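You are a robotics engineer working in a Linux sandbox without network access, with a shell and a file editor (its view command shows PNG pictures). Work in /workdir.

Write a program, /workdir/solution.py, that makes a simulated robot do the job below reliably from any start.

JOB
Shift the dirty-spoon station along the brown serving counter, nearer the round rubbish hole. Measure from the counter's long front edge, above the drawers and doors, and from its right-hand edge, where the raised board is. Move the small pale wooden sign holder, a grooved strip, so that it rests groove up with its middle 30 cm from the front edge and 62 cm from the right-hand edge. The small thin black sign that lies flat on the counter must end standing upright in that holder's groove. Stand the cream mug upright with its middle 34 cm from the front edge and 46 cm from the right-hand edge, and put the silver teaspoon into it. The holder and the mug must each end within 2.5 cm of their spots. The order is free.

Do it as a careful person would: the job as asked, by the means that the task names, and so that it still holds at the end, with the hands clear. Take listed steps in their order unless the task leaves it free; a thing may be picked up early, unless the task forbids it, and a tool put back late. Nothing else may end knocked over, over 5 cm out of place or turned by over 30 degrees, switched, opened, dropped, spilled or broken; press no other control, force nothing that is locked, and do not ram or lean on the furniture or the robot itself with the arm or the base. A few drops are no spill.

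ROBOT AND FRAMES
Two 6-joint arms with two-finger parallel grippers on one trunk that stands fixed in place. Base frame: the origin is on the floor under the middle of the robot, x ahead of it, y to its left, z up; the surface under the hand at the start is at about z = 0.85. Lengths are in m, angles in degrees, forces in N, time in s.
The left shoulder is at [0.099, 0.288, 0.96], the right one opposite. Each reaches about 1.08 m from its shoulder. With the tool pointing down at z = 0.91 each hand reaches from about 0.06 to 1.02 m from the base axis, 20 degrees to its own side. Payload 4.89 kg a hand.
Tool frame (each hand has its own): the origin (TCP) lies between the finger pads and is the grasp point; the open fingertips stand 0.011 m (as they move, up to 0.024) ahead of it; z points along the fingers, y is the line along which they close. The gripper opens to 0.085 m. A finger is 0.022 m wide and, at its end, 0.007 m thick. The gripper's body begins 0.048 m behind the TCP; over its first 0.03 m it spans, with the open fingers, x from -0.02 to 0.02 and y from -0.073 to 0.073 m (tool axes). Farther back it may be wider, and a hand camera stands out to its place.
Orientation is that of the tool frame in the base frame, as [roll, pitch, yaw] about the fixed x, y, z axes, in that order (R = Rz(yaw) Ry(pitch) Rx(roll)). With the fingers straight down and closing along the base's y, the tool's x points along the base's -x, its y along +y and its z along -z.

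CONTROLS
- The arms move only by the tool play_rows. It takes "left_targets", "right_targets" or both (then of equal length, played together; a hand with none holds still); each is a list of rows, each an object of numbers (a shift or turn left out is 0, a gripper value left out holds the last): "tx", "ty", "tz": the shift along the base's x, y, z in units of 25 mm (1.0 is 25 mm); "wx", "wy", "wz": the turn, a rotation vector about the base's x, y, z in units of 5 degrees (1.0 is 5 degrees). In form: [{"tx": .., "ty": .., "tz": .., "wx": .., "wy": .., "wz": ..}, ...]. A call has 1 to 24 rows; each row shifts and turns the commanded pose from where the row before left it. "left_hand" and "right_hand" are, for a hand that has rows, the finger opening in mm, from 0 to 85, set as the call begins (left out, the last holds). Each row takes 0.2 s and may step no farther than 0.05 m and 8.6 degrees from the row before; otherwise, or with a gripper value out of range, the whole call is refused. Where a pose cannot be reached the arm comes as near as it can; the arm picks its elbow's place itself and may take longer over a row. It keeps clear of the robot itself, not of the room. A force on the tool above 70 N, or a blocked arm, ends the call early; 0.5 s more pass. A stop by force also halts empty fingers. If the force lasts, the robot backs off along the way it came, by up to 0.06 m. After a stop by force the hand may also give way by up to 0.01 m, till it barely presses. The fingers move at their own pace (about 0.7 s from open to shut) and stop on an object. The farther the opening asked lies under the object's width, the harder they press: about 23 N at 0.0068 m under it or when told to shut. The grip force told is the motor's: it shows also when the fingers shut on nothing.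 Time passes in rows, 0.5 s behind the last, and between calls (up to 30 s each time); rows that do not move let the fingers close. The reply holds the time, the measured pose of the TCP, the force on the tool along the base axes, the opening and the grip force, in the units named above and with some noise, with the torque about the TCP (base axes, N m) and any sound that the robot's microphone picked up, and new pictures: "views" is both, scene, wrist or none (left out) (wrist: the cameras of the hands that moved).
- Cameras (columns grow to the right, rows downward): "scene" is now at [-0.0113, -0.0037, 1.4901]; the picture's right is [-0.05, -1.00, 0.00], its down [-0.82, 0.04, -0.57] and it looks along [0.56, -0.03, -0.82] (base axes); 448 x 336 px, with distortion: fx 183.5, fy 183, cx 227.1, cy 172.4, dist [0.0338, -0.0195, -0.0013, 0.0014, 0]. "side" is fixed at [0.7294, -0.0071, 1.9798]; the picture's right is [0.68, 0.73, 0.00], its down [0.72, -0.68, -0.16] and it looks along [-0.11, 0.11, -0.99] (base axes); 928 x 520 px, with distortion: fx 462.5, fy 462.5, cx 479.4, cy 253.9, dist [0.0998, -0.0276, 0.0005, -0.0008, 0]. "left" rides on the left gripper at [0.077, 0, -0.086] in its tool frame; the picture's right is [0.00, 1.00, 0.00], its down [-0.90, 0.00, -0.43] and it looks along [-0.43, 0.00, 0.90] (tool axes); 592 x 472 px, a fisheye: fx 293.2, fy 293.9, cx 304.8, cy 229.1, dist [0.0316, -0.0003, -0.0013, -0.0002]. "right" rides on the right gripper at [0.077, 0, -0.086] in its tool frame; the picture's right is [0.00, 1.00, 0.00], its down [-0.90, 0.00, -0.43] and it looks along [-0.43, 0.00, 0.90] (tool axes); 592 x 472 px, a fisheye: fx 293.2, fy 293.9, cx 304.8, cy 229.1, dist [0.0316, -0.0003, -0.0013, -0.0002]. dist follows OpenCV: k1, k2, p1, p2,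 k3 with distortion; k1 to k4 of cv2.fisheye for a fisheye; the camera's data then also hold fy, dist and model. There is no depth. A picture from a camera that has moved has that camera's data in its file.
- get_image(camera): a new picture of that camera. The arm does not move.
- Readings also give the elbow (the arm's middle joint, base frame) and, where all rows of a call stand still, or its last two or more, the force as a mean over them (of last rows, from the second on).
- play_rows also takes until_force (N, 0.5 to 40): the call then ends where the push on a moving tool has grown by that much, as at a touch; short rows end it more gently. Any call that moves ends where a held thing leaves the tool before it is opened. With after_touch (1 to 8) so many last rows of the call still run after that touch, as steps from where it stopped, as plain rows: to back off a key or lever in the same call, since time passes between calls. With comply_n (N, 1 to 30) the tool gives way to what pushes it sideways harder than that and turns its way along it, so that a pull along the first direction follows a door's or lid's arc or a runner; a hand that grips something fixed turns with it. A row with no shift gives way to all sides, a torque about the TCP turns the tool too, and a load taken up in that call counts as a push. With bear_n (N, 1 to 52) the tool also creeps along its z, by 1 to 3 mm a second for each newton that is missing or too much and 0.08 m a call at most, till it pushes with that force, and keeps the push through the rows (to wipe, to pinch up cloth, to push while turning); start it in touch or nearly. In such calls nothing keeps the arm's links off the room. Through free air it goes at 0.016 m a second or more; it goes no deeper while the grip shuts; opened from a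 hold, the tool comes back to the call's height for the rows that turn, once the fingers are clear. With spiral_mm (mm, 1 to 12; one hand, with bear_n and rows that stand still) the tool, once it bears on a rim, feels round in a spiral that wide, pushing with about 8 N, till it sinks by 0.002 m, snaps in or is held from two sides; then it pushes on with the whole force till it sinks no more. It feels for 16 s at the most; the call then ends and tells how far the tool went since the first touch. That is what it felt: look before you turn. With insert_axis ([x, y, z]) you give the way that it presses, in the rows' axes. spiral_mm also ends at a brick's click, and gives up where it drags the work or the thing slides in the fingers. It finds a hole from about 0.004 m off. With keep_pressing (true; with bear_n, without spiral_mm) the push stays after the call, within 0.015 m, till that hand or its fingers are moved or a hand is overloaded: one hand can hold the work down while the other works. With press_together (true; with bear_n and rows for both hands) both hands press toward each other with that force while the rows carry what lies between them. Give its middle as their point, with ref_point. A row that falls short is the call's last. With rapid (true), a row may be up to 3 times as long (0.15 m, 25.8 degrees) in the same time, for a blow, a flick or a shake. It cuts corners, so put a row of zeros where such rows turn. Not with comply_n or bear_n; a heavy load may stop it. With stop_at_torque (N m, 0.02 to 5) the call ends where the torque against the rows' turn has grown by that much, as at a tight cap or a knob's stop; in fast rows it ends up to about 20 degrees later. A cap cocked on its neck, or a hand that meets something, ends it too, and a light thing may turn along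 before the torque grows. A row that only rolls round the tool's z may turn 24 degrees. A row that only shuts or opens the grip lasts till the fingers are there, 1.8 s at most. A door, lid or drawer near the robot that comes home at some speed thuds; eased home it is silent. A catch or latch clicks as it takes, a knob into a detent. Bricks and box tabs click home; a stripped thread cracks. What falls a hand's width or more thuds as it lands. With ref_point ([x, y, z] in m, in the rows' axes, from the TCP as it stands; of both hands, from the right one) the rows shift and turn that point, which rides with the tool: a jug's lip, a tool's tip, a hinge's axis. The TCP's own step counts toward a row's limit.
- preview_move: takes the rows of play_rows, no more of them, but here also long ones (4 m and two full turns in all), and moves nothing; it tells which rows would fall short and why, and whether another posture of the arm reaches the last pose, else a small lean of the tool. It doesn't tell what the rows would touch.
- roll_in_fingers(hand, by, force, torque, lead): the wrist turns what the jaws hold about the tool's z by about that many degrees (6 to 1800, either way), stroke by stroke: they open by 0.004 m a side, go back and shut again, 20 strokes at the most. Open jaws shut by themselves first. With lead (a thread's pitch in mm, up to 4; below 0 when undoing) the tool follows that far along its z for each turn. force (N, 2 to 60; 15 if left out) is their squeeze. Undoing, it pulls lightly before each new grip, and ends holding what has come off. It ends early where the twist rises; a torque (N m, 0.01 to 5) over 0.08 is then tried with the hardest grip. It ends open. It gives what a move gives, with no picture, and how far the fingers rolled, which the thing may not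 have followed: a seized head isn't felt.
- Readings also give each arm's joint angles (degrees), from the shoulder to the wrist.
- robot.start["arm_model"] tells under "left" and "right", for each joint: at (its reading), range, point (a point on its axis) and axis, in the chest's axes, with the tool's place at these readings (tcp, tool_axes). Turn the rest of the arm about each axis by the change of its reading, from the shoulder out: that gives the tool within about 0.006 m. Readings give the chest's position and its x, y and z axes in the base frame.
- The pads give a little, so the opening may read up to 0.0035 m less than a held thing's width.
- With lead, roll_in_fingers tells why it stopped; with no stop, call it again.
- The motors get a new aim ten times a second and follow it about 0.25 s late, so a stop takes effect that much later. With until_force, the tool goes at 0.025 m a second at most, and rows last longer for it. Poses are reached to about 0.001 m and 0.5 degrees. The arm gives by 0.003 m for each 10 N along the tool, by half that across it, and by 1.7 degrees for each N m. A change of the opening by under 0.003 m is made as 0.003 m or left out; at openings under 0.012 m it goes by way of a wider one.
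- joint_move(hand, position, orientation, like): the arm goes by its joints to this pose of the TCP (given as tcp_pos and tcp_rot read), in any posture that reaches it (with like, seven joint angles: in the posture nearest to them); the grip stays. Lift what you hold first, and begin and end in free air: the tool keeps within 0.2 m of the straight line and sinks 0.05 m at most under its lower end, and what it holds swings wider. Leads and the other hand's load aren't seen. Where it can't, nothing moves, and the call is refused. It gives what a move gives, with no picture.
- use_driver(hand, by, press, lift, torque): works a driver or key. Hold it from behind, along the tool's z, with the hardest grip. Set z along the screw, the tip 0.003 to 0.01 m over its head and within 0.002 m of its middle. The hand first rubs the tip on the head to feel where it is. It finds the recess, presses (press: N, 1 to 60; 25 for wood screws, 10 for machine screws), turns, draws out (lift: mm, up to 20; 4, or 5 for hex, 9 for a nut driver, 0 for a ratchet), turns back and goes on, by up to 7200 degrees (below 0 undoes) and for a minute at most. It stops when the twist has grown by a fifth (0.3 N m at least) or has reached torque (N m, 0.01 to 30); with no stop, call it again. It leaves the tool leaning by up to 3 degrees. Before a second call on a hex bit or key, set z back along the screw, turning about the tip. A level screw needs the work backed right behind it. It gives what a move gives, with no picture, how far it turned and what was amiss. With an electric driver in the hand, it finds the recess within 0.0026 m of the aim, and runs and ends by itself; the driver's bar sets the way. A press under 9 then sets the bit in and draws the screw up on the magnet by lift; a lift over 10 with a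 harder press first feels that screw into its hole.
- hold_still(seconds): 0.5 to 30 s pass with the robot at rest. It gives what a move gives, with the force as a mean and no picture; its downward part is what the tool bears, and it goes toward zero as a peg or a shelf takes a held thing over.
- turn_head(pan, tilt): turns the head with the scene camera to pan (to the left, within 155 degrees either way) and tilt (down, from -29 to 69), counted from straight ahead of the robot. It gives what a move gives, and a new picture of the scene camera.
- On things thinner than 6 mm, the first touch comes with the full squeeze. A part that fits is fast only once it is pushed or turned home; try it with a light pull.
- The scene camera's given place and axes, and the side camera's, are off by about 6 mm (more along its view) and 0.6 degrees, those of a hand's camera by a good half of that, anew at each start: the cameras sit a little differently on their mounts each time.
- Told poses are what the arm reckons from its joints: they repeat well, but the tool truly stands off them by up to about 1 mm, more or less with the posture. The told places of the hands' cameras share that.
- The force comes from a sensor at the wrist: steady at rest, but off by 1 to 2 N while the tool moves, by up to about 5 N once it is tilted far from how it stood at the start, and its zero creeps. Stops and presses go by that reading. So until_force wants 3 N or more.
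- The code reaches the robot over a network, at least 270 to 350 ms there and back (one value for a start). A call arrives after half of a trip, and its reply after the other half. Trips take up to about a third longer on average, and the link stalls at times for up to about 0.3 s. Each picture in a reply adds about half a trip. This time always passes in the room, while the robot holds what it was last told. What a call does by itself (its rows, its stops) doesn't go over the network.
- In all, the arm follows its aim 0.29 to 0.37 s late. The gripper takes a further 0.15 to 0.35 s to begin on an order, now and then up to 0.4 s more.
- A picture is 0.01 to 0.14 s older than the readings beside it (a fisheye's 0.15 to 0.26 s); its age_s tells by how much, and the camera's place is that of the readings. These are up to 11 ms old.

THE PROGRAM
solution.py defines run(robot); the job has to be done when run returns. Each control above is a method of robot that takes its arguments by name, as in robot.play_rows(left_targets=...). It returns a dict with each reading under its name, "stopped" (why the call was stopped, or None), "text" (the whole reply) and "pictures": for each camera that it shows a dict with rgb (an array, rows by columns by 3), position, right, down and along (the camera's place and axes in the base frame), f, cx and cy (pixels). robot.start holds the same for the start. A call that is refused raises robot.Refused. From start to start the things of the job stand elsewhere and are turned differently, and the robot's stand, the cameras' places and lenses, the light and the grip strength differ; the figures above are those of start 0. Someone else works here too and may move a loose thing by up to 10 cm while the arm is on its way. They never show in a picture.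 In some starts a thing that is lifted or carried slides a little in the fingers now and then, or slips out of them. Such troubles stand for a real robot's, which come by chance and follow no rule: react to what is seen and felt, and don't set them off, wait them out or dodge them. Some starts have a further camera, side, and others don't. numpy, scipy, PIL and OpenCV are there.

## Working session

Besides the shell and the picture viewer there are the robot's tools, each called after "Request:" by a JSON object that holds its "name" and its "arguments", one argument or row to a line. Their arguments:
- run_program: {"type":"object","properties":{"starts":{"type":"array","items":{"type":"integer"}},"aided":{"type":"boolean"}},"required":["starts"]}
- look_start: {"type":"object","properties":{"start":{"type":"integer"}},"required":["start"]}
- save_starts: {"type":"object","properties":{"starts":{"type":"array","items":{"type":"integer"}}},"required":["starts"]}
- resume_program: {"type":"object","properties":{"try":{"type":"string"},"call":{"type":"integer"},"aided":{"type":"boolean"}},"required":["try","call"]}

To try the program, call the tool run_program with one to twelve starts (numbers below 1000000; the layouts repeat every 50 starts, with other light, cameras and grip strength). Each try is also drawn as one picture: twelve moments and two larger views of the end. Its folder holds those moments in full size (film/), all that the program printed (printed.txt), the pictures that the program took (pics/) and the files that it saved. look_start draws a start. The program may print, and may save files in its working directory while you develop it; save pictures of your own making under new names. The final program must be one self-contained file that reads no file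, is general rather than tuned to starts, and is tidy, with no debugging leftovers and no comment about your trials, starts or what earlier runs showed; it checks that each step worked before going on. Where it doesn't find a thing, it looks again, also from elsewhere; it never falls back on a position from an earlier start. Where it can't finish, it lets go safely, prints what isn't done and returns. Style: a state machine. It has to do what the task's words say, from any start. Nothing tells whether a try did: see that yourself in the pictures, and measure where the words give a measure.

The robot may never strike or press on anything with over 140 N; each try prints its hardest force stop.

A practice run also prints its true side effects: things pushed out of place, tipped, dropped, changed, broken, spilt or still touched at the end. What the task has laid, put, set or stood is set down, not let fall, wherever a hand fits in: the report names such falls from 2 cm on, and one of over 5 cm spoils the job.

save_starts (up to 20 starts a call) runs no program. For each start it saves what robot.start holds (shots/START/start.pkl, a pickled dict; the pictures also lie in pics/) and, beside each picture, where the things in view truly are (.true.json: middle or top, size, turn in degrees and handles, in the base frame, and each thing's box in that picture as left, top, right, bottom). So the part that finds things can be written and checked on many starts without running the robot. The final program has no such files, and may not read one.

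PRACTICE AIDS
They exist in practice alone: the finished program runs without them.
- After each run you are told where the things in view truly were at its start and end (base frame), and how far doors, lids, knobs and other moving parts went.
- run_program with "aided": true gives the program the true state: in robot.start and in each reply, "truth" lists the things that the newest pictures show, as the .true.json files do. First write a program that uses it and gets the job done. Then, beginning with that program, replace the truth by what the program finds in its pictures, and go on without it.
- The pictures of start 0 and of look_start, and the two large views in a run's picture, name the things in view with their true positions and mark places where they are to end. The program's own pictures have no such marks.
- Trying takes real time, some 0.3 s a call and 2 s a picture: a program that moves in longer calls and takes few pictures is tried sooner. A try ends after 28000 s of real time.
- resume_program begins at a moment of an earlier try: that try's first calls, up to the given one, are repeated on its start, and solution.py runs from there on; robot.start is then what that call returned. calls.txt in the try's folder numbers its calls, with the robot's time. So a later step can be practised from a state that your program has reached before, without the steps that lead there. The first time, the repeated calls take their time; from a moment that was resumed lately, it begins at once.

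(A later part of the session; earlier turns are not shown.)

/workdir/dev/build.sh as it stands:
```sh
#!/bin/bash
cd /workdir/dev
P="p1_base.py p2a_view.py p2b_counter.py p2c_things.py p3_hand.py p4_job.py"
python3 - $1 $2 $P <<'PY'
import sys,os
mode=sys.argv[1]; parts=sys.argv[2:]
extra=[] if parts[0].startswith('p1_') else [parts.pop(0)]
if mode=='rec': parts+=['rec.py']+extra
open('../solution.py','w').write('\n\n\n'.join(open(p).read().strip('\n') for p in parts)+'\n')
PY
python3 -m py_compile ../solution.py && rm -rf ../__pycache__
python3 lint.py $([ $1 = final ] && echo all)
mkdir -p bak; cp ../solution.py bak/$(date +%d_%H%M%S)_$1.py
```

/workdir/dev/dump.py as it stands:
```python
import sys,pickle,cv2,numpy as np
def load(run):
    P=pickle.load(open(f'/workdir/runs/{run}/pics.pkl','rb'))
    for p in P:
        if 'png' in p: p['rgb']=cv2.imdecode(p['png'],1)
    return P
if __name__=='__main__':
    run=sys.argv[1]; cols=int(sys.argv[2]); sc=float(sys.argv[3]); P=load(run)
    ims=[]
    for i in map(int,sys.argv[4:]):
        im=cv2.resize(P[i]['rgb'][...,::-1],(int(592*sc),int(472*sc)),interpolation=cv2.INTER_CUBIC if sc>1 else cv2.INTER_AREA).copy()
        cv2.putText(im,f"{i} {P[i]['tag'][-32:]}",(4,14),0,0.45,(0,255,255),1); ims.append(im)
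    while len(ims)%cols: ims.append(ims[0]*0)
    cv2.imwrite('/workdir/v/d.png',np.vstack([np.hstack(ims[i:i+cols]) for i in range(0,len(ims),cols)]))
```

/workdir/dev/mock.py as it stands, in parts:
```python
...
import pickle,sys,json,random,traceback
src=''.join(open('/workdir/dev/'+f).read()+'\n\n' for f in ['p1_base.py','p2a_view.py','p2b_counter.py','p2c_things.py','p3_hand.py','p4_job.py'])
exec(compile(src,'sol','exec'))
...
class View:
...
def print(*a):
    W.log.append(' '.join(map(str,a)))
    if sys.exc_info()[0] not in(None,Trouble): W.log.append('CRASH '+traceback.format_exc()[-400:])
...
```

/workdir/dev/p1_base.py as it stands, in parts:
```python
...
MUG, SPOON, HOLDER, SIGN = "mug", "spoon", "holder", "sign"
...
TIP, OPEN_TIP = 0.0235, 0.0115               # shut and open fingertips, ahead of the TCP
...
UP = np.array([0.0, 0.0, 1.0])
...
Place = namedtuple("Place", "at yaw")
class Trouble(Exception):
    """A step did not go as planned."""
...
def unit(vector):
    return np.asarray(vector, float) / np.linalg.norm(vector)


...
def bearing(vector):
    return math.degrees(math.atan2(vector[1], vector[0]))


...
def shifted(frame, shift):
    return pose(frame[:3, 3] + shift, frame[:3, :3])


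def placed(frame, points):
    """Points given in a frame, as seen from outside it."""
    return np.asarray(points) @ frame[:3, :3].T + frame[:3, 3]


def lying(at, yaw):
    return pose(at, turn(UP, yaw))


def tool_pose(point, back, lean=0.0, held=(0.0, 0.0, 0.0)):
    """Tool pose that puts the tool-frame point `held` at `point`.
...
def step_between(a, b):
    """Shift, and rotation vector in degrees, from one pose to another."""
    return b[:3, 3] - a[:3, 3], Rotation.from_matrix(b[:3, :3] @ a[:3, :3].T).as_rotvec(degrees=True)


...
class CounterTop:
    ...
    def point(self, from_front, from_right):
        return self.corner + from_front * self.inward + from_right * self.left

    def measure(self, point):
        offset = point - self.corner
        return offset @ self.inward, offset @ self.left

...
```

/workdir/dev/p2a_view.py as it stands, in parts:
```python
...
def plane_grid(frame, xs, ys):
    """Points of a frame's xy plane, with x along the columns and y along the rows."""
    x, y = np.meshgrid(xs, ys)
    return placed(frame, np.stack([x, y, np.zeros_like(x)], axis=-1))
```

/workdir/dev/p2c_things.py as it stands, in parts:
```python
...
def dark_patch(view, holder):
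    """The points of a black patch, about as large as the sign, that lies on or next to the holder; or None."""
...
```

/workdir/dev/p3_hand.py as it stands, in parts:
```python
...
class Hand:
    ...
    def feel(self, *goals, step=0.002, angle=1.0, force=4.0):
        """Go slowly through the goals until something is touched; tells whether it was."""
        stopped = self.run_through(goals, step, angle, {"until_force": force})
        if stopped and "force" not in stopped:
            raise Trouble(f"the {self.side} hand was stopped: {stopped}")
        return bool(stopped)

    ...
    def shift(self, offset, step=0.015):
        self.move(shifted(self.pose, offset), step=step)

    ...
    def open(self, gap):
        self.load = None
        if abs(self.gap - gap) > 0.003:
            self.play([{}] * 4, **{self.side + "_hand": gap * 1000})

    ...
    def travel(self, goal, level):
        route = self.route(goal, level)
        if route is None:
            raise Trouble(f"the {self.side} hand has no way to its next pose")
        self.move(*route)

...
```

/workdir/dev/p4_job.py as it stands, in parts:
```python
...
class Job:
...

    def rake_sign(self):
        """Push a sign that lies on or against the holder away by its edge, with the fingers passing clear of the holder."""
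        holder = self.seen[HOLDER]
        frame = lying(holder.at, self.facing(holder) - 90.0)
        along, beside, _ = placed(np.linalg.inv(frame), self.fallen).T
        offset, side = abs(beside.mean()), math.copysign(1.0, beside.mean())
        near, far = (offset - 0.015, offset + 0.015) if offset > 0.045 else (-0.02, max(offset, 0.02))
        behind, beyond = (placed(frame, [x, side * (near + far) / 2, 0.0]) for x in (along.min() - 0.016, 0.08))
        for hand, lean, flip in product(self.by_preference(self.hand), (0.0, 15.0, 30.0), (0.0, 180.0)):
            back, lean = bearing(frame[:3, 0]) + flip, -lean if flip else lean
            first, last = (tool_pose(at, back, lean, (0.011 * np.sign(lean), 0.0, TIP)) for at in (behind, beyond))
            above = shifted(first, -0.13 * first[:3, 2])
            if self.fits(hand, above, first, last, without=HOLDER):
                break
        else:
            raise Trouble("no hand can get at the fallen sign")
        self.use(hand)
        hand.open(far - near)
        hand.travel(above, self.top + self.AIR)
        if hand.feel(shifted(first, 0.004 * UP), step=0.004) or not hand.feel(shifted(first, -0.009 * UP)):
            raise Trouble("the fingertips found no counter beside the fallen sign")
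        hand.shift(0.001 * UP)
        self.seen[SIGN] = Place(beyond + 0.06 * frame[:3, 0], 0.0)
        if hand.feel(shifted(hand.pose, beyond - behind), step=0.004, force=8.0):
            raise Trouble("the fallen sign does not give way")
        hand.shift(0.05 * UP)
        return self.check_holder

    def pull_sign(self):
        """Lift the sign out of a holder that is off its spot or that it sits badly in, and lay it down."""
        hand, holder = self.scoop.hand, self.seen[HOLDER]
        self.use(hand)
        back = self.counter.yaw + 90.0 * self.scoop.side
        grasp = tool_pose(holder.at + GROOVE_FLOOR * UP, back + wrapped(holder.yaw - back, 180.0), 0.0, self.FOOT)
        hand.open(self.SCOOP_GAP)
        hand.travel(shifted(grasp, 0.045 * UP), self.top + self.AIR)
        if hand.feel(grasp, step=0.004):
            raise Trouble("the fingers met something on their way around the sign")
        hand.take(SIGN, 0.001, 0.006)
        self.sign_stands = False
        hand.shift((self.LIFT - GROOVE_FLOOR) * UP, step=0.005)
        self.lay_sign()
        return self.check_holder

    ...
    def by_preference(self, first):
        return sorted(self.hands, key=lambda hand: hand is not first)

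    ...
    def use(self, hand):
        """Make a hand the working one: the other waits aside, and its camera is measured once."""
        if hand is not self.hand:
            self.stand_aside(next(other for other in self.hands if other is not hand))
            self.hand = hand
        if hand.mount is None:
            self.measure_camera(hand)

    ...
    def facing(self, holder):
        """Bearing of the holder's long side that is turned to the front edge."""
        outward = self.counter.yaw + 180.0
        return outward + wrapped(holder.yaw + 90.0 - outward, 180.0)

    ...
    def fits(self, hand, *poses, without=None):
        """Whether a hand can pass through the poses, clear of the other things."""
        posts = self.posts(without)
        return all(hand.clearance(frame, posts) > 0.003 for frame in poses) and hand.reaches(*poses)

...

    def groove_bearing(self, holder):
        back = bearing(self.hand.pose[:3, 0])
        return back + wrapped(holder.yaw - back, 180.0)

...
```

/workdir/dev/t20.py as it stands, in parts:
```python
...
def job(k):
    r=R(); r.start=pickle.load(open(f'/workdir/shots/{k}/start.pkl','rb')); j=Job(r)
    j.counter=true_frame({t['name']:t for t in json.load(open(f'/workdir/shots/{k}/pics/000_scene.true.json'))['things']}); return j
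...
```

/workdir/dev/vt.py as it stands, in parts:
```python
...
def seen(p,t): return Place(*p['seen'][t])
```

Request:
{"name": "run_program", "arguments": {
  "starts": [103,106,170],
  "aided": true
}}

```text
start 103: the program ran to its end; ended at 496 s after 274 calls; force stops 0; side effects: none; picture: runs/018_start103/film.png
truly, at the start (base frame, m): sign holder middle [0.512, 0.221, 0.859], turned -82.0 degrees; middle counter top top [0.813, -0.035, 0.85], turned -45.0 degrees; dirty spoons sign middle [0.418, 0.022, 0.851], turned -45.0 degrees; dirty spoons holder groove top [0.512, 0.221, 0.857], turned -82.0 degrees; dirty spoon mug middle [0.592, 0.211, 0.894], turned -3.0 degrees; teaspoon middle [0.661, -0.168, 0.855], turned 150.0 degrees; sugar sachet middle [0.458, 0.447, 0.895], turned -28.0 degrees; cinnamon sachet middle [0.472, 0.451, 0.889], turned -59.0 degrees; cinnamon sachet middle [0.47, 0.46, 0.89], turned -23.0 degrees; sweetener sachet middle [0.441, 0.458, 0.899], turned -103.0 degrees; demerara sachet middle [0.461, 0.458, 0.89], turned 42.0 degrees; glass milk jug middle [0.585, 0.565, 0.944], turned -62.0 degrees; sweetener sachet middle [0.439, 0.457, 0.894], turned -88.0 degrees; sugar sachet middle [0.458, 0.469, 0.889], turned 16.0 degrees; sugar sachet middle [0.449, 0.437, 0.884], turned -17.0 degrees; sachet jar lid middle [0.53, 0.488, 0.877], turned to 207.0 degrees (shut 0.0, open 207.0)
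truly, at the end (base frame, m): sign holder middle [0.8, -0.076, 0.859], turned -45.0 degrees; middle counter top top [0.813, -0.035, 0.85], turned -45.0 degrees; dirty spoons sign middle [0.801, -0.078, 0.896], turned -45.0 degrees; dirty spoons holder groove top [0.8, -0.076, 0.857], turned -45.0 degrees; dirty spoon mug middle [0.945, -0.162, 0.894], turned 14.0 degrees; teaspoon middle [0.964, -0.142, 0.912], turned -162.0 degrees; mini doughnut middle [0.984, -0.034, 0.876], turned 137.0 degrees; mini doughnut middle [1.027, -0.047, 0.876], turned -107.0 degrees; gingerbread biscuit middle [0.954, 0.081, 0.868], turned -67.0 degrees; gingerbread biscuit middle [0.883, 0.134, 0.872], turned -44.0 degrees; mini doughnut middle [1.015, -0.004, 0.868], turned -72.0 degrees; mini doughnut middle [1.01, 0.033, 0.886], turned 170.0 degrees; gingerbread biscuit middle [0.849, 0.16, 0.874], turned -42.0 degrees; mini doughnut middle [1.049, -0.076, 0.88], turned 14.0 degrees; stale mini doughnut middle [1.042, -0.005, 0.884]; gingerbread biscuit middle [0.938, 0.123, 0.87], turned -53.0 degrees
truly, parts that move: sachet jar lid turns from 0 (shut) to 207 (open) degrees: 207 at the start, 207 to 207 on the way, 207 at the end; top counter drawer slides from 0 (shut) to 380 (open) mm: 0 at the start, 0 to 0 on the way, 0 at the end; sachet jar clip turns from 0 (shut) to 150 (open) degrees: 150 at the start, 150 to 150 on the way, 150 at the end; middle counter drawer slides from 0 (shut) to 380 (open) mm: 0 at the start, 0 to 0 on the way, 0 at the end; crockery cupboard door turns from 0 (shut) to 90 (open) degrees: 0 at the start, 0 to 0 on the way, 0 at the end
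FORCED front
stand_sign: the sign has left the fingers
move_holder: the holder is no longer where it was seen
Done: the mug and the holder are on their spots, with the spoon and the sign in them.
counter [ 1.0256 -0.7268  0.8501] 44.99 1.155

start 106: the program ran to its end; ended at 310 s after 185 calls; force stops 0; side effects: none; picture: runs/018_start106/film.png
truly, at the start (base frame, m): sign holder middle [0.477, 0.256, 0.859], turned -82.0 degrees; middle counter top top [0.778, 0.0, 0.85], turned -45.0 degrees; dirty spoons sign middle [0.383, 0.057, 0.851], turned -45.0 degrees; dirty spoons holder groove top [0.477, 0.256, 0.857], turned -82.0 degrees; dirty spoon mug middle [0.557, 0.246, 0.894], turned -3.0 degrees; teaspoon middle [0.637, -0.145, 0.855], turned -38.0 degrees; iced doughnut middle [0.669, 0.338, 0.906], turned 165.0 degrees; iced doughnut middle [0.72, 0.338, 0.931]; iced doughnut middle [0.663, 0.34, 0.875], turned -45.0 degrees; iced doughnut middle [0.734, 0.278, 0.906], turned -125.0 degrees; sugar sachet middle [0.423, 0.483, 0.895], turned -28.0 degrees; sugar sachet middle [0.414, 0.473, 0.884], turned -17.0 degrees; cinnamon sachet middle [0.436, 0.487, 0.889], turned -59.0 degrees; sweetener sachet middle [0.406, 0.494, 0.899], turned -103.0 degrees; cinnamon sachet middle [0.435, 0.495, 0.89], turned -23.0 degrees; demerara sachet middle [0.425, 0.494, 0.89], turned 42.0 degrees
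truly, at the end (base frame, m): sign holder middle [0.765, -0.043, 0.859], turned -45.0 degrees; middle counter top top [0.778, 0.0, 0.85], turned -45.0 degrees; dirty spoons sign middle [0.767, -0.086, 0.864], turned -62.0 degrees; dirty spoons holder groove top [0.765, -0.043, 0.857], turned -45.0 degrees; dirty spoon mug middle [0.903, -0.13, 0.894], turned 8.0 degrees; teaspoon middle [0.923, -0.111, 0.912], turned -170.0 degrees; mini doughnut middle [0.948, 0.001, 0.876], turned 137.0 degrees; mini doughnut middle [0.975, 0.069, 0.886], turned 170.0 degrees; mini doughnut middle [0.991, -0.012, 0.876], turned -107.0 degrees; gingerbread biscuit middle [0.919, 0.116, 0.868], turned -67.0 degrees; mini doughnut middle [0.98, 0.031, 0.868], turned -72.0 degrees; gingerbread biscuit middle [0.848, 0.17, 0.872], turned -44.0 degrees; stale mini doughnut middle [1.007, 0.031, 0.884]; mini doughnut middle [1.013, -0.041, 0.88], turned 14.0 degrees; gingerbread biscuit middle [0.903, 0.159, 0.87], turned -53.0 degrees; gingerbread biscuit middle [0.814, 0.195, 0.874], turned -42.0 degrees
truly, parts that move: top counter drawer slides from 0 (shut) to 380 (open) mm: 0 at the start, 0 to 0 on the way, 0 at the end; sachet jar clip turns from 0 (shut) to 150 (open) degrees: 150 at the start, 150 to 150 on the way, 150 at the end; middle counter drawer slides from 0 (shut) to 380 (open) mm: 0 at the start, 0 to 0 on the way, 0 at the end
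FORCED behind
stand_sign: the sign has left the fingers
rake_sign: no hand can get at the fallen sign
rake_sign: no hand can get at the fallen sign
rake_sign: no hand can get at the fallen sign
rake_sign: no hand can get at the fallen sign
rake_sign: no hand can get at the fallen sign
rake_sign: no hand can get at the fallen sign
Not done: the sign is not standing in the holder.
counter [ 0.9912 -0.6931  0.85  ] 45.0 1.151

start 170: the program ran to its end; ended at 484 s after 250 calls; force stops 0; side effects: none; picture: runs/018_start170/film.png
truly, at the start (base frame, m): sign holder middle [0.768, 0.294, 0.859], turned -127.0 degrees; middle counter top top [0.8, -0.1, 0.85], turned -90.0 degrees; dirty spoons sign middle [0.561, 0.22, 0.851], turned -90.0 degrees; dirty spoons holder groove top [0.768, 0.294, 0.857], turned -127.0 degrees; dirty spoon mug middle [0.818, 0.23, 0.894], turned -48.0 degrees; teaspoon middle [0.594, -0.072, 0.855], turned -73.0 degrees
truly, at the end (base frame, m): sign holder middle [0.761, -0.121, 0.859], turned -89.0 degrees; middle counter top top [0.8, -0.1, 0.85], turned -90.0 degrees; dirty spoons sign middle [0.762, -0.12, 0.896], turned -89.0 degrees; dirty spoons holder groove top [0.761, -0.121, 0.857], turned -89.0 degrees; dirty spoon mug middle [0.799, -0.292, 0.894], turned -42.0 degrees; teaspoon middle [0.834, -0.279, 0.913], turned -178.0 degrees; mini doughnut middle [0.922, -0.22, 0.876], turned 92.0 degrees; mini doughnut middle [0.943, -0.259, 0.876], turned -152.0 degrees; gingerbread biscuit middle [0.982, -0.117, 0.868], turned -112.0 degrees; gingerbread biscuit middle [0.969, -0.029, 0.872], turned -89.0 degrees; mini doughnut middle [0.965, -0.221, 0.868], turned -117.0 degrees;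 mini doughnut middle [0.988, -0.191, 0.886], turned 125.0 degrees; gingerbread biscuit middle [0.964, 0.012, 0.874], turned -87.0 degrees; mini doughnut middle [0.938, -0.295, 0.88], turned -31.0 degrees; stale mini doughnut middle [0.983, -0.24, 0.884]; gingerbread biscuit middle [1.001, -0.076, 0.87], turned -98.0 degrees
truly, parts that move: top counter drawer slides from 0 (shut) to 380 (open) mm: 0 at the start, 0 to 0 on the way, 0 at the end; sachet jar clip turns from 0 (shut) to 150 (open) degrees: 150 at the start, 150 to 150 on the way, 150 at the end; middle counter drawer slides from 0 (shut) to 380 (open) mm: 0 at the start, 0 to 0 on the way, 0 at the end; crockery cupboard door turns from 0 (shut) to 90 (open) degrees: 0 at the start, 0 to 0 on the way, 0 at the end
FORCED top
stand_sign: the sign has left the fingers
Done: the mug and the holder are on their spots, with the spoon and the sign in them.
counter [ 0.4617 -0.7404  0.85  ] 0.01 1.152
```

```bash
cd /workdir/runs; for k in 103 170; do echo == $k; awk '/FORCED/{f=1} f' 018_start$k/log.txt | grep -n "rake\|pic \|>>>" | cut -c1-210 | sed 's/ mug\[.*//; s/ teaspoon\[.*//' | head -26; done; grep "pic " 018_start106/log.txt | sed -n 36,40p | cut -c1-150
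```

```text
== 103
1:>>> FORCED front
7:>>> stand_sign: the sign has left the fingers
11:      pic 33 right holder[0.799, -0.076, 0.859] y-46.0 t0 sign[0.822, -0.086, 0.869] y-32.0 t90
14:      pic 34 right holder[0.799, -0.076, 0.859] y-46.0 t0 sign[0.822, -0.086, 0.869] y-32.0 t90
15:143 255.1 rake_sign.open r n4 {'right_hand': 40.0} pos[0.8347, -0.0641, 1.0315] F[-1.5, 0.4, -0.4] gap0.04 q[16, 58, 0, 20, 78, 90, 0] 
16:145 258.6 rake_sign.travel.move r n11  pos[0.817, -0.0925, 0.9886] F[0.8, -0.4, 1.0] gap0.04 q[22, 44, 0, 59, 116, 117, 64] 
17:146 264.3 rake_sign.feel r n24 {'until_force': 4.0} pos[0.8507, -0.126, 0.9067] F[0.3, 0.2, 1.4] gap0.04 q[19, 50, 0, 61, 126, 116, 60] 
18:147 266.9 rake_sign.feel r n8 {'until_force': 4.0} pos[0.862, -0.1368, 0.8791] F[0.7, -0.3, 0.9] gap0.04 q[18, 53, 0, 61, 129, 116, 58] 
19:148 268.7 rake_sign.feel r n7 {'until_force': 4.0} pos[0.8623, -0.1381, 0.8752] F[0.8, -0.2, 0.8] gap0.04 q[18, 53, 0, 61, 129, 116, 58] stopped in row 5 (right hand): the force on the tool changed by as muc
20:149 269.9 rake_sign.shift.move r n1  pos[0.8622, -0.138, 0.8762] F[0.7, -0.3, 1.1] gap0.04 q[18, 53, 0, 61, 129, 116, 58] 
21:150 275.7 rake_sign.feel r n24 {'until_force': 8.0} pos[0.7949, -0.0711, 0.876] F[0.8, -0.3, 1.3] gap0.04 q[24, 49, 0, 68, 129, 118, 65] 
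22:151 280.7 rake_sign.feel r n20 {'until_force': 8.0} pos[0.7389, -0.0152, 0.876] F[0.6, -0.6, 1.2] gap0.04 q[30, 47, 0, 71, 127, 119, 72] 
23:152 282.5 rake_sign.shift.move r n4  pos[0.7388, -0.0152, 0.9258] F[0.3, -0.4, 0.1] gap0.04 q[30, 44, 0, 68, 121, 119, 72] 
26:      pic 35 right holder[0.757, -0.042, 0.859] y-41.0 t0 sign[0.711, 0.036, 0.862] y-41.0 t90
29:      pic 36 right holder[0.757, -0.042, 0.859] y-41.0 t0 sign[0.711, 0.036, 0.862] y-41.0 t90
32:      pic 37 right holder[0.757, -0.042, 0.859] y-41.0 t0 sign[0.711, 0.036, 0.862] y-41.0 t90
35:      pic 38 right holder[0.757, -0.042, 0.859] y-41.0 t0 sign[0.711, 0.036, 0.862] y-41.0 t90
38:      pic 39 right holder[0.757, -0.042, 0.859] y-41.0 t0 sign[0.711, 0.036, 0.862] y-41.0 t90
42:      pic 40 right holder[0.757, -0.042, 0.859] y-41.0 t0 sign[0.711, 0.036, 0.862] y-41.0 t90
43:>>> move_holder: the holder is no longer where it was seen
48:      pic 41 right holder[0.757, -0.042, 0.859] y-41.0 t0 sign[0.711, 0.036, 0.862] y-41.0 t90
51:      pic 42 right holder[0.757, -0.042, 0.859] y-41.0 t0 sign[0.711, 0.036, 0.862] y-41.0 t90
52:181 320.9 rake_sign.travel.move r n10  pos[0.7405, -0.0219, 1.0043] F[-0.5, -0.2, 0.3] gap0.048 q[21, 42, 0, 52, 94, 90, 62] 
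53:182 326.6 rake_sign.feel r n24 {'until_force': 4.0} pos[0.7405, -0.0222, 0.9079] F[-0.3, 0.8, 0.2] gap0.048 q[21, 45, 0, 61, 106, 90, 62] 
54:183 329.2 rake_sign.feel r n8 {'until_force': 4.0} pos[0.7407, -0.0221, 0.8761] F[-0.6, 0.2, 0.3] gap0.048 q[20, 47, 0, 63, 110, 90, 62] 
55:184 331.2 rake_sign.feel r n6 {'until_force': 4.0} pos[0.7399, -0.0215, 0.8713] F[-0.2, -0.3, 1.2] gap0.048 q[21, 47, 0, 64, 110, 90, 62] stopped in row 6 (right hand): the force on the tool changed by as mu
== 170
1:>>> FORCED top
7:>>> stand_sign: the sign has left the fingers
11:      pic 39 right holder[0.762, -0.121, 0.859] y-90.0 t0 sign[0.796, -0.138, 0.863] y-92.0 t107
14:      pic 40 right holder[0.762, -0.121, 0.859] y-90.0 t0 sign[0.796, -0.138, 0.863] y-92.0 t107
15:180 342.0 rake_sign.open r n4 {'right_hand': np.float64(51.83983572895262)} pos[0.8002, -0.1112, 1.0304] F[0.9, -0.3, -1.0] gap0.0515 q[13, 45, 0, 44, 88, 90, 0] 
16:182 346.3 rake_sign.travel.move r n15  pos[0.7693, -0.2022, 1.0042] F[0.2, -0.1, -0.1] gap0.0515 q[7, 35, 0, 64, 99, 90, 96] 
17:183 352.2 rake_sign.feel r n24 {'until_force': 4.0} pos[0.7695, -0.2025, 0.9083] F[0.1, -0.5, -0.7] gap0.0515 q[7, 39, 0, 73, 111, 90, 96] 
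18:184 354.7 rake_sign.feel r n8 {'until_force': 4.0} pos[0.7699, -0.2025, 0.8759] F[-0.2, 0.0, -0.6] gap0.0515 q[7, 40, 0, 75, 115, 90, 97] 
19:185 356.8 rake_sign.feel r n6 {'until_force': 4.0} pos[0.769, -0.2015, 0.87] F[0.6, -0.9, -0.1] gap0.0515 q[7, 41, 0, 75, 116, 90, 96] stopped in row 6 (right hand): the force on the tool changed by as much 
20:186 357.9 rake_sign.shift.move r n1  pos[0.7689, -0.2015, 0.8714] F[0.2, 0.1, -0.4] gap0.0515 q[7, 40, 0, 75, 116, 90, 96] 
21:187 363.7 rake_sign.feel r n24 {'until_force': 8.0} pos[0.7688, -0.106, 0.871] F[-0.6, -0.8, -1.0] gap0.0515 q[14, 45, 0, 67, 112, 90, 103] 
22:188 368.1 rake_sign.feel r n17 {'until_force': 8.0} pos[0.7693, -0.0381, 0.8727] F[-0.1, -1.7, 4.3] gap0.0515 q[19, 49, 0, 59, 109, 90, 108] 
23:189 369.8 rake_sign.shift.move r n4  pos[0.7686, -0.0375, 0.921] F[-0.2, -0.5, -0.6] gap0.0515 q[19, 47, 0, 56, 103, 90, 108] 
26:      pic 41 right holder[0.762, -0.121, 0.859] y-90.0 t0 sign[0.828, 0.014, 0.851] y-107.0 t90
29:      pic 42 right holder[0.762, -0.121, 0.859] y-90.0 t0 sign[0.828, 0.014, 0.851] y-107.0 t90
32:      pic 43 right holder[0.762, -0.121, 0.859] y-90.0 t0 sign[0.828, 0.014, 0.851] y-107.0 t90
35:      pic 44 right holder[0.762, -0.121, 0.859] y-90.0 t0 sign[0.828, 0.014, 0.851] y-107.0 t90
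38:      pic 45 right holder[0.762, -0.121, 0.859] y-90.0 t0 sign[0.828, 0.014, 0.851] y-107.0 t90
42:      pic 46 right holder[0.762, -0.121, 0.859] y-90.0 t0 sign[0.828, 0.014, 0.851] y-107.0 t90
46:      pic 47 right holder[0.762, -0.121, 0.859] y-90.0 t0 sign[0.828, 0.014, 0.851] y-107.0 t90
55:      pic 48 right holder[0.762, -0.121, 0.859] y-90.0 t0 sign[0.474, 0.014, 0.851] y90.0 t90
60:      pic 49 right holder[0.762, -0.121, 0.859] y-90.0 t0 sign[0.474, 0.014, 0.851] y90.0 t90
70:      pic 50 right holder[0.762, -0.121, 0.859] y-90.0 t0 sign[0.73, -0.121, 0.924] y-90.0 t1
79:      pic 51 right holder[0.761, -0.121, 0.859] y-89.0 t0 sign[0.762, -0.12, 0.896] y-89.0 t0
82:      pic 52 right holder[0.761, -0.121, 0.859] y-89.0 t0 sign[0.762, -0.12, 0.896] y-89.0 t0
85:      pic 53 right holder[0.761, -0.121, 0.859] y-89.0 t0 sign[0.762, -0.12, 0.896] y-89.0 t0
      pic 35 right holder[0.765, -0.043, 0.859] y-45.0 t0 sign[0.767, -0.086, 0.864] y-62.0 t107 mug[0.903, -0.13, 0.894] y8.0 t0 teaspoon[0.923, -0.1
      pic 36 right holder[0.765, -0.043, 0.859] y-45.0 t0 sign[0.767, -0.086, 0.864] y-62.0 t107 mug[0.903, -0.13, 0.894] y8.0 t0 teaspoon[0.923, -0.1
      pic 37 right holder[0.765, -0.043, 0.859] y-45.0 t0 sign[0.767, -0.086, 0.864] y-62.0 t107 mug[0.903, -0.13, 0.894] y8.0 t0 teaspoon[0.923, -0.1
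      pic 38 right holder[0.765, -0.043, 0.859] y-45.0 t0 sign[0.767, -0.086, 0.864] y-62.0 t107 mug[0.903, -0.13, 0.894] y8.0 t0 teaspoon[0.923, -0.1
      pic 39 right holder[0.765, -0.043, 0.859] y-45.0 t0 sign[0.767, -0.086, 0.864] y-62.0 t107 mug[0.903, -0.13, 0.894] y8.0 t0 teaspoon[0.923, -0.1
```

```bash
cd /workdir/dev; python3 - <<'E'
s=open('p4_job.py').read()
a=s.index('    def rake_sign(self):'); b=s.index('    def pull_sign(self):')
s=s[:a]+'''    def rake_sign(self):
        """Push a sign that lies on or against the holder away by its edge, with the fingers passing clear of the holder."""
        hand, gap, above, first, last = self.plan_rake()
        self.use(hand)
        hand.open(gap)
        hand.travel(above, self.top + self.AIR)
        if hand.feel(shifted(first, 0.004 * UP), step=0.004) or not hand.feel(shifted(first, -0.009 * UP)):
            raise Trouble("the fingertips found no counter beside the fallen sign")
        hand.shift(0.001 * UP)
        stroke = step_between(first, last)[0]
        self.seen[SIGN] = Place(placed(last, [0.0, 0.0, TIP]) + 0.06 * unit(stroke), 0.0)
        if hand.feel(shifted(hand.pose, stroke), step=0.004, force=8.0):
            raise Trouble("the fallen sign does not give way")
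        hand.shift(0.05 * UP)
        return self.check_holder

'''+s[b:]
a=s.index('    def groove_bearing(self')
s=s[:a]+'''    def plan_rake(self):
        """The hand, its opening and its poses for a stroke away from the mug, astride the holder or beside it."""
        holder = self.seen[HOLDER]
        frame = lying(holder.at, self.facing(holder) - 90.0)
        along, beside, _ = placed(np.linalg.inv(frame), self.fallen).T
        lanes = [(0.0, 0.042), (min(beside.mean(), -0.036), 0.016), (max(beside.mean(), 0.036), 0.016)]
        lanes.sort(key=lambda lane: abs(lane[0] - beside.mean()))
        for (lane, gap), hand, lean, flip in product(lanes, self.by_preference(self.hand), (0.0, 15.0, 30.0), (1, -1)):
            met = along[np.abs(beside - lane) < gap / 2 + 0.012]
            if len(met) < 0.15 * len(along):
                continue
            first, last = (tool_pose(placed(frame, [x, lane, 0.0]), bearing(flip * frame[:3, 0]), flip * lean,
                                     (0.011 * np.sign(flip * lean), 0.0, TIP)) for x in (met.min() - 0.016, 0.09))
            above = shifted(first, -0.13 * first[:3, 2])
            if self.fits(hand, above, first, last, without=HOLDER):
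                return hand, gap, above, first, last
        raise Trouble("no hand can get at the fallen sign")

'''+s[a:]
open('p4_job.py','w').write(s)
E
cat t20.py; export OMP_NUM_THREADS=1; python3 mock.py 100 200 sign
```

```text
import pickle
src=''.join(open('/workdir/dev/'+f).read()+'\n\n' for f in ['p1_base.py','p2a_view.py','p2b_counter.py','p2c_things.py','p3_hand.py','p4_job.py'])
exec(src)
import json
def true_frame(tr):
    t=tr['middle counter top']; u=heading(t['yaw']+90); v=heading(t['yaw']+180)
    return CounterTop(np.array(t['top'])-0.34*u-0.64*v,t['yaw']+90,1.12)
class R: pass
def job(k):
    r=R(); r.start=pickle.load(open(f'/workdir/shots/{k}/start.pkl','rb')); j=Job(r)
    j.counter=true_frame({t['name']:t for t in json.load(open(f'/workdir/shots/{k}/pics/000_scene.true.json'))['things']}); return j
if __name__=='__main__':
  for k in(28,2,0,20):
    j=job(k); h=j.hands[0]
    for name,pt,d in(('mug',j.counter.point(.34,.46)+.088*UP,.2),('mug0',j.counter.point(.36,.97)+.088*UP,.2),('holder',j.counter.point(.3,.62),.27),('sweep',j.counter.point(.23,.42),.36)):
        print(k,name,[(l,[s for s in(0,45,-45,90,-90,135,-135,180) if h.reaches(tool_pose(pt,h.home_bearing(pt)+s,l,CAMERA_AT+d*SIGHT))]) for l in(0,12,24)])
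odd 0 raked ok 50
```

```bash
cd /workdir/dev; cat > t30.py <<'E'
exec(open('t20.py').read().split("if __name__")[0])
import dump
P=dump.load('018_start106'); p=P[36]; print(p['tag'])
j=job(6); j.seen={k:Place(*v) for k,v in p['seen'].items()}; j.hand=j.hands[0]; j.spoon_lean=10.0
v=View(p,p['mount'],p['tool'],p['gap']); j.fallen=dark_patch(v,j.seen[HOLDER])
h,gap,above,first,last=j.plan_rake(); print(h.side,gap,j.counter.measure(placed(first,[0,0,TIP])),first[:3,2])
# how often is there a plan, for random fallen signs
import random; r=random.Random(1); bad=[]
for k in (6,28,20):
  j=job(k); c=j.counter; j.hand=j.hands[0]; j.seen={MUG:Place(c.point(.345,.465),c.yaw-120),HOLDER:Place(c.point(.3,.62),c.yaw+90)}
  for i in range(60):
    j.spoon_lean=c.yaw+r.uniform(-90,0); du,dv=r.uniform(-.06,.06),r.uniform(-.04,.04)
    j.fallen=plane_grid(lying(c.point(.3+du,.62+dv),c.yaw+r.uniform(-25,25)),np.linspace(-.039,.039,30),np.linspace(-.049,.049,30)).reshape(-1,3)
    try: j.plan_rake()
    except Trouble: bad.append((k,round(du,3),round(dv,3)))
print(bad)
E
python3 t30.py
```

```text
check_holder.look_over.look_at
right 0.016 (np.float64(0.26520169296916657), np.float64(0.5098497219982415)) [ 0.35570908 -0.35138448 -0.8660254 ]
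[(6, 0.038, -0.038), (28, 0.046, -0.037), (28, 0.029, -0.032), (28, 0.028, -0.037), (20, 0.037, -0.031), (20, 0.041, -0.038)]
```

```bash
cd /workdir/dev; ./build.sh rec; ls ../runs | sed 's/.*start//' | awk '{print $1%50}' | sort -n | uniq -c | tr '\n' ';'
```

```text
      3 0;      2 1;      2 2;      6 3;      1 4;      2 5;      4 6;      3 7;      3 8;      1 9;      2 11;      7 20;      3 28;
```

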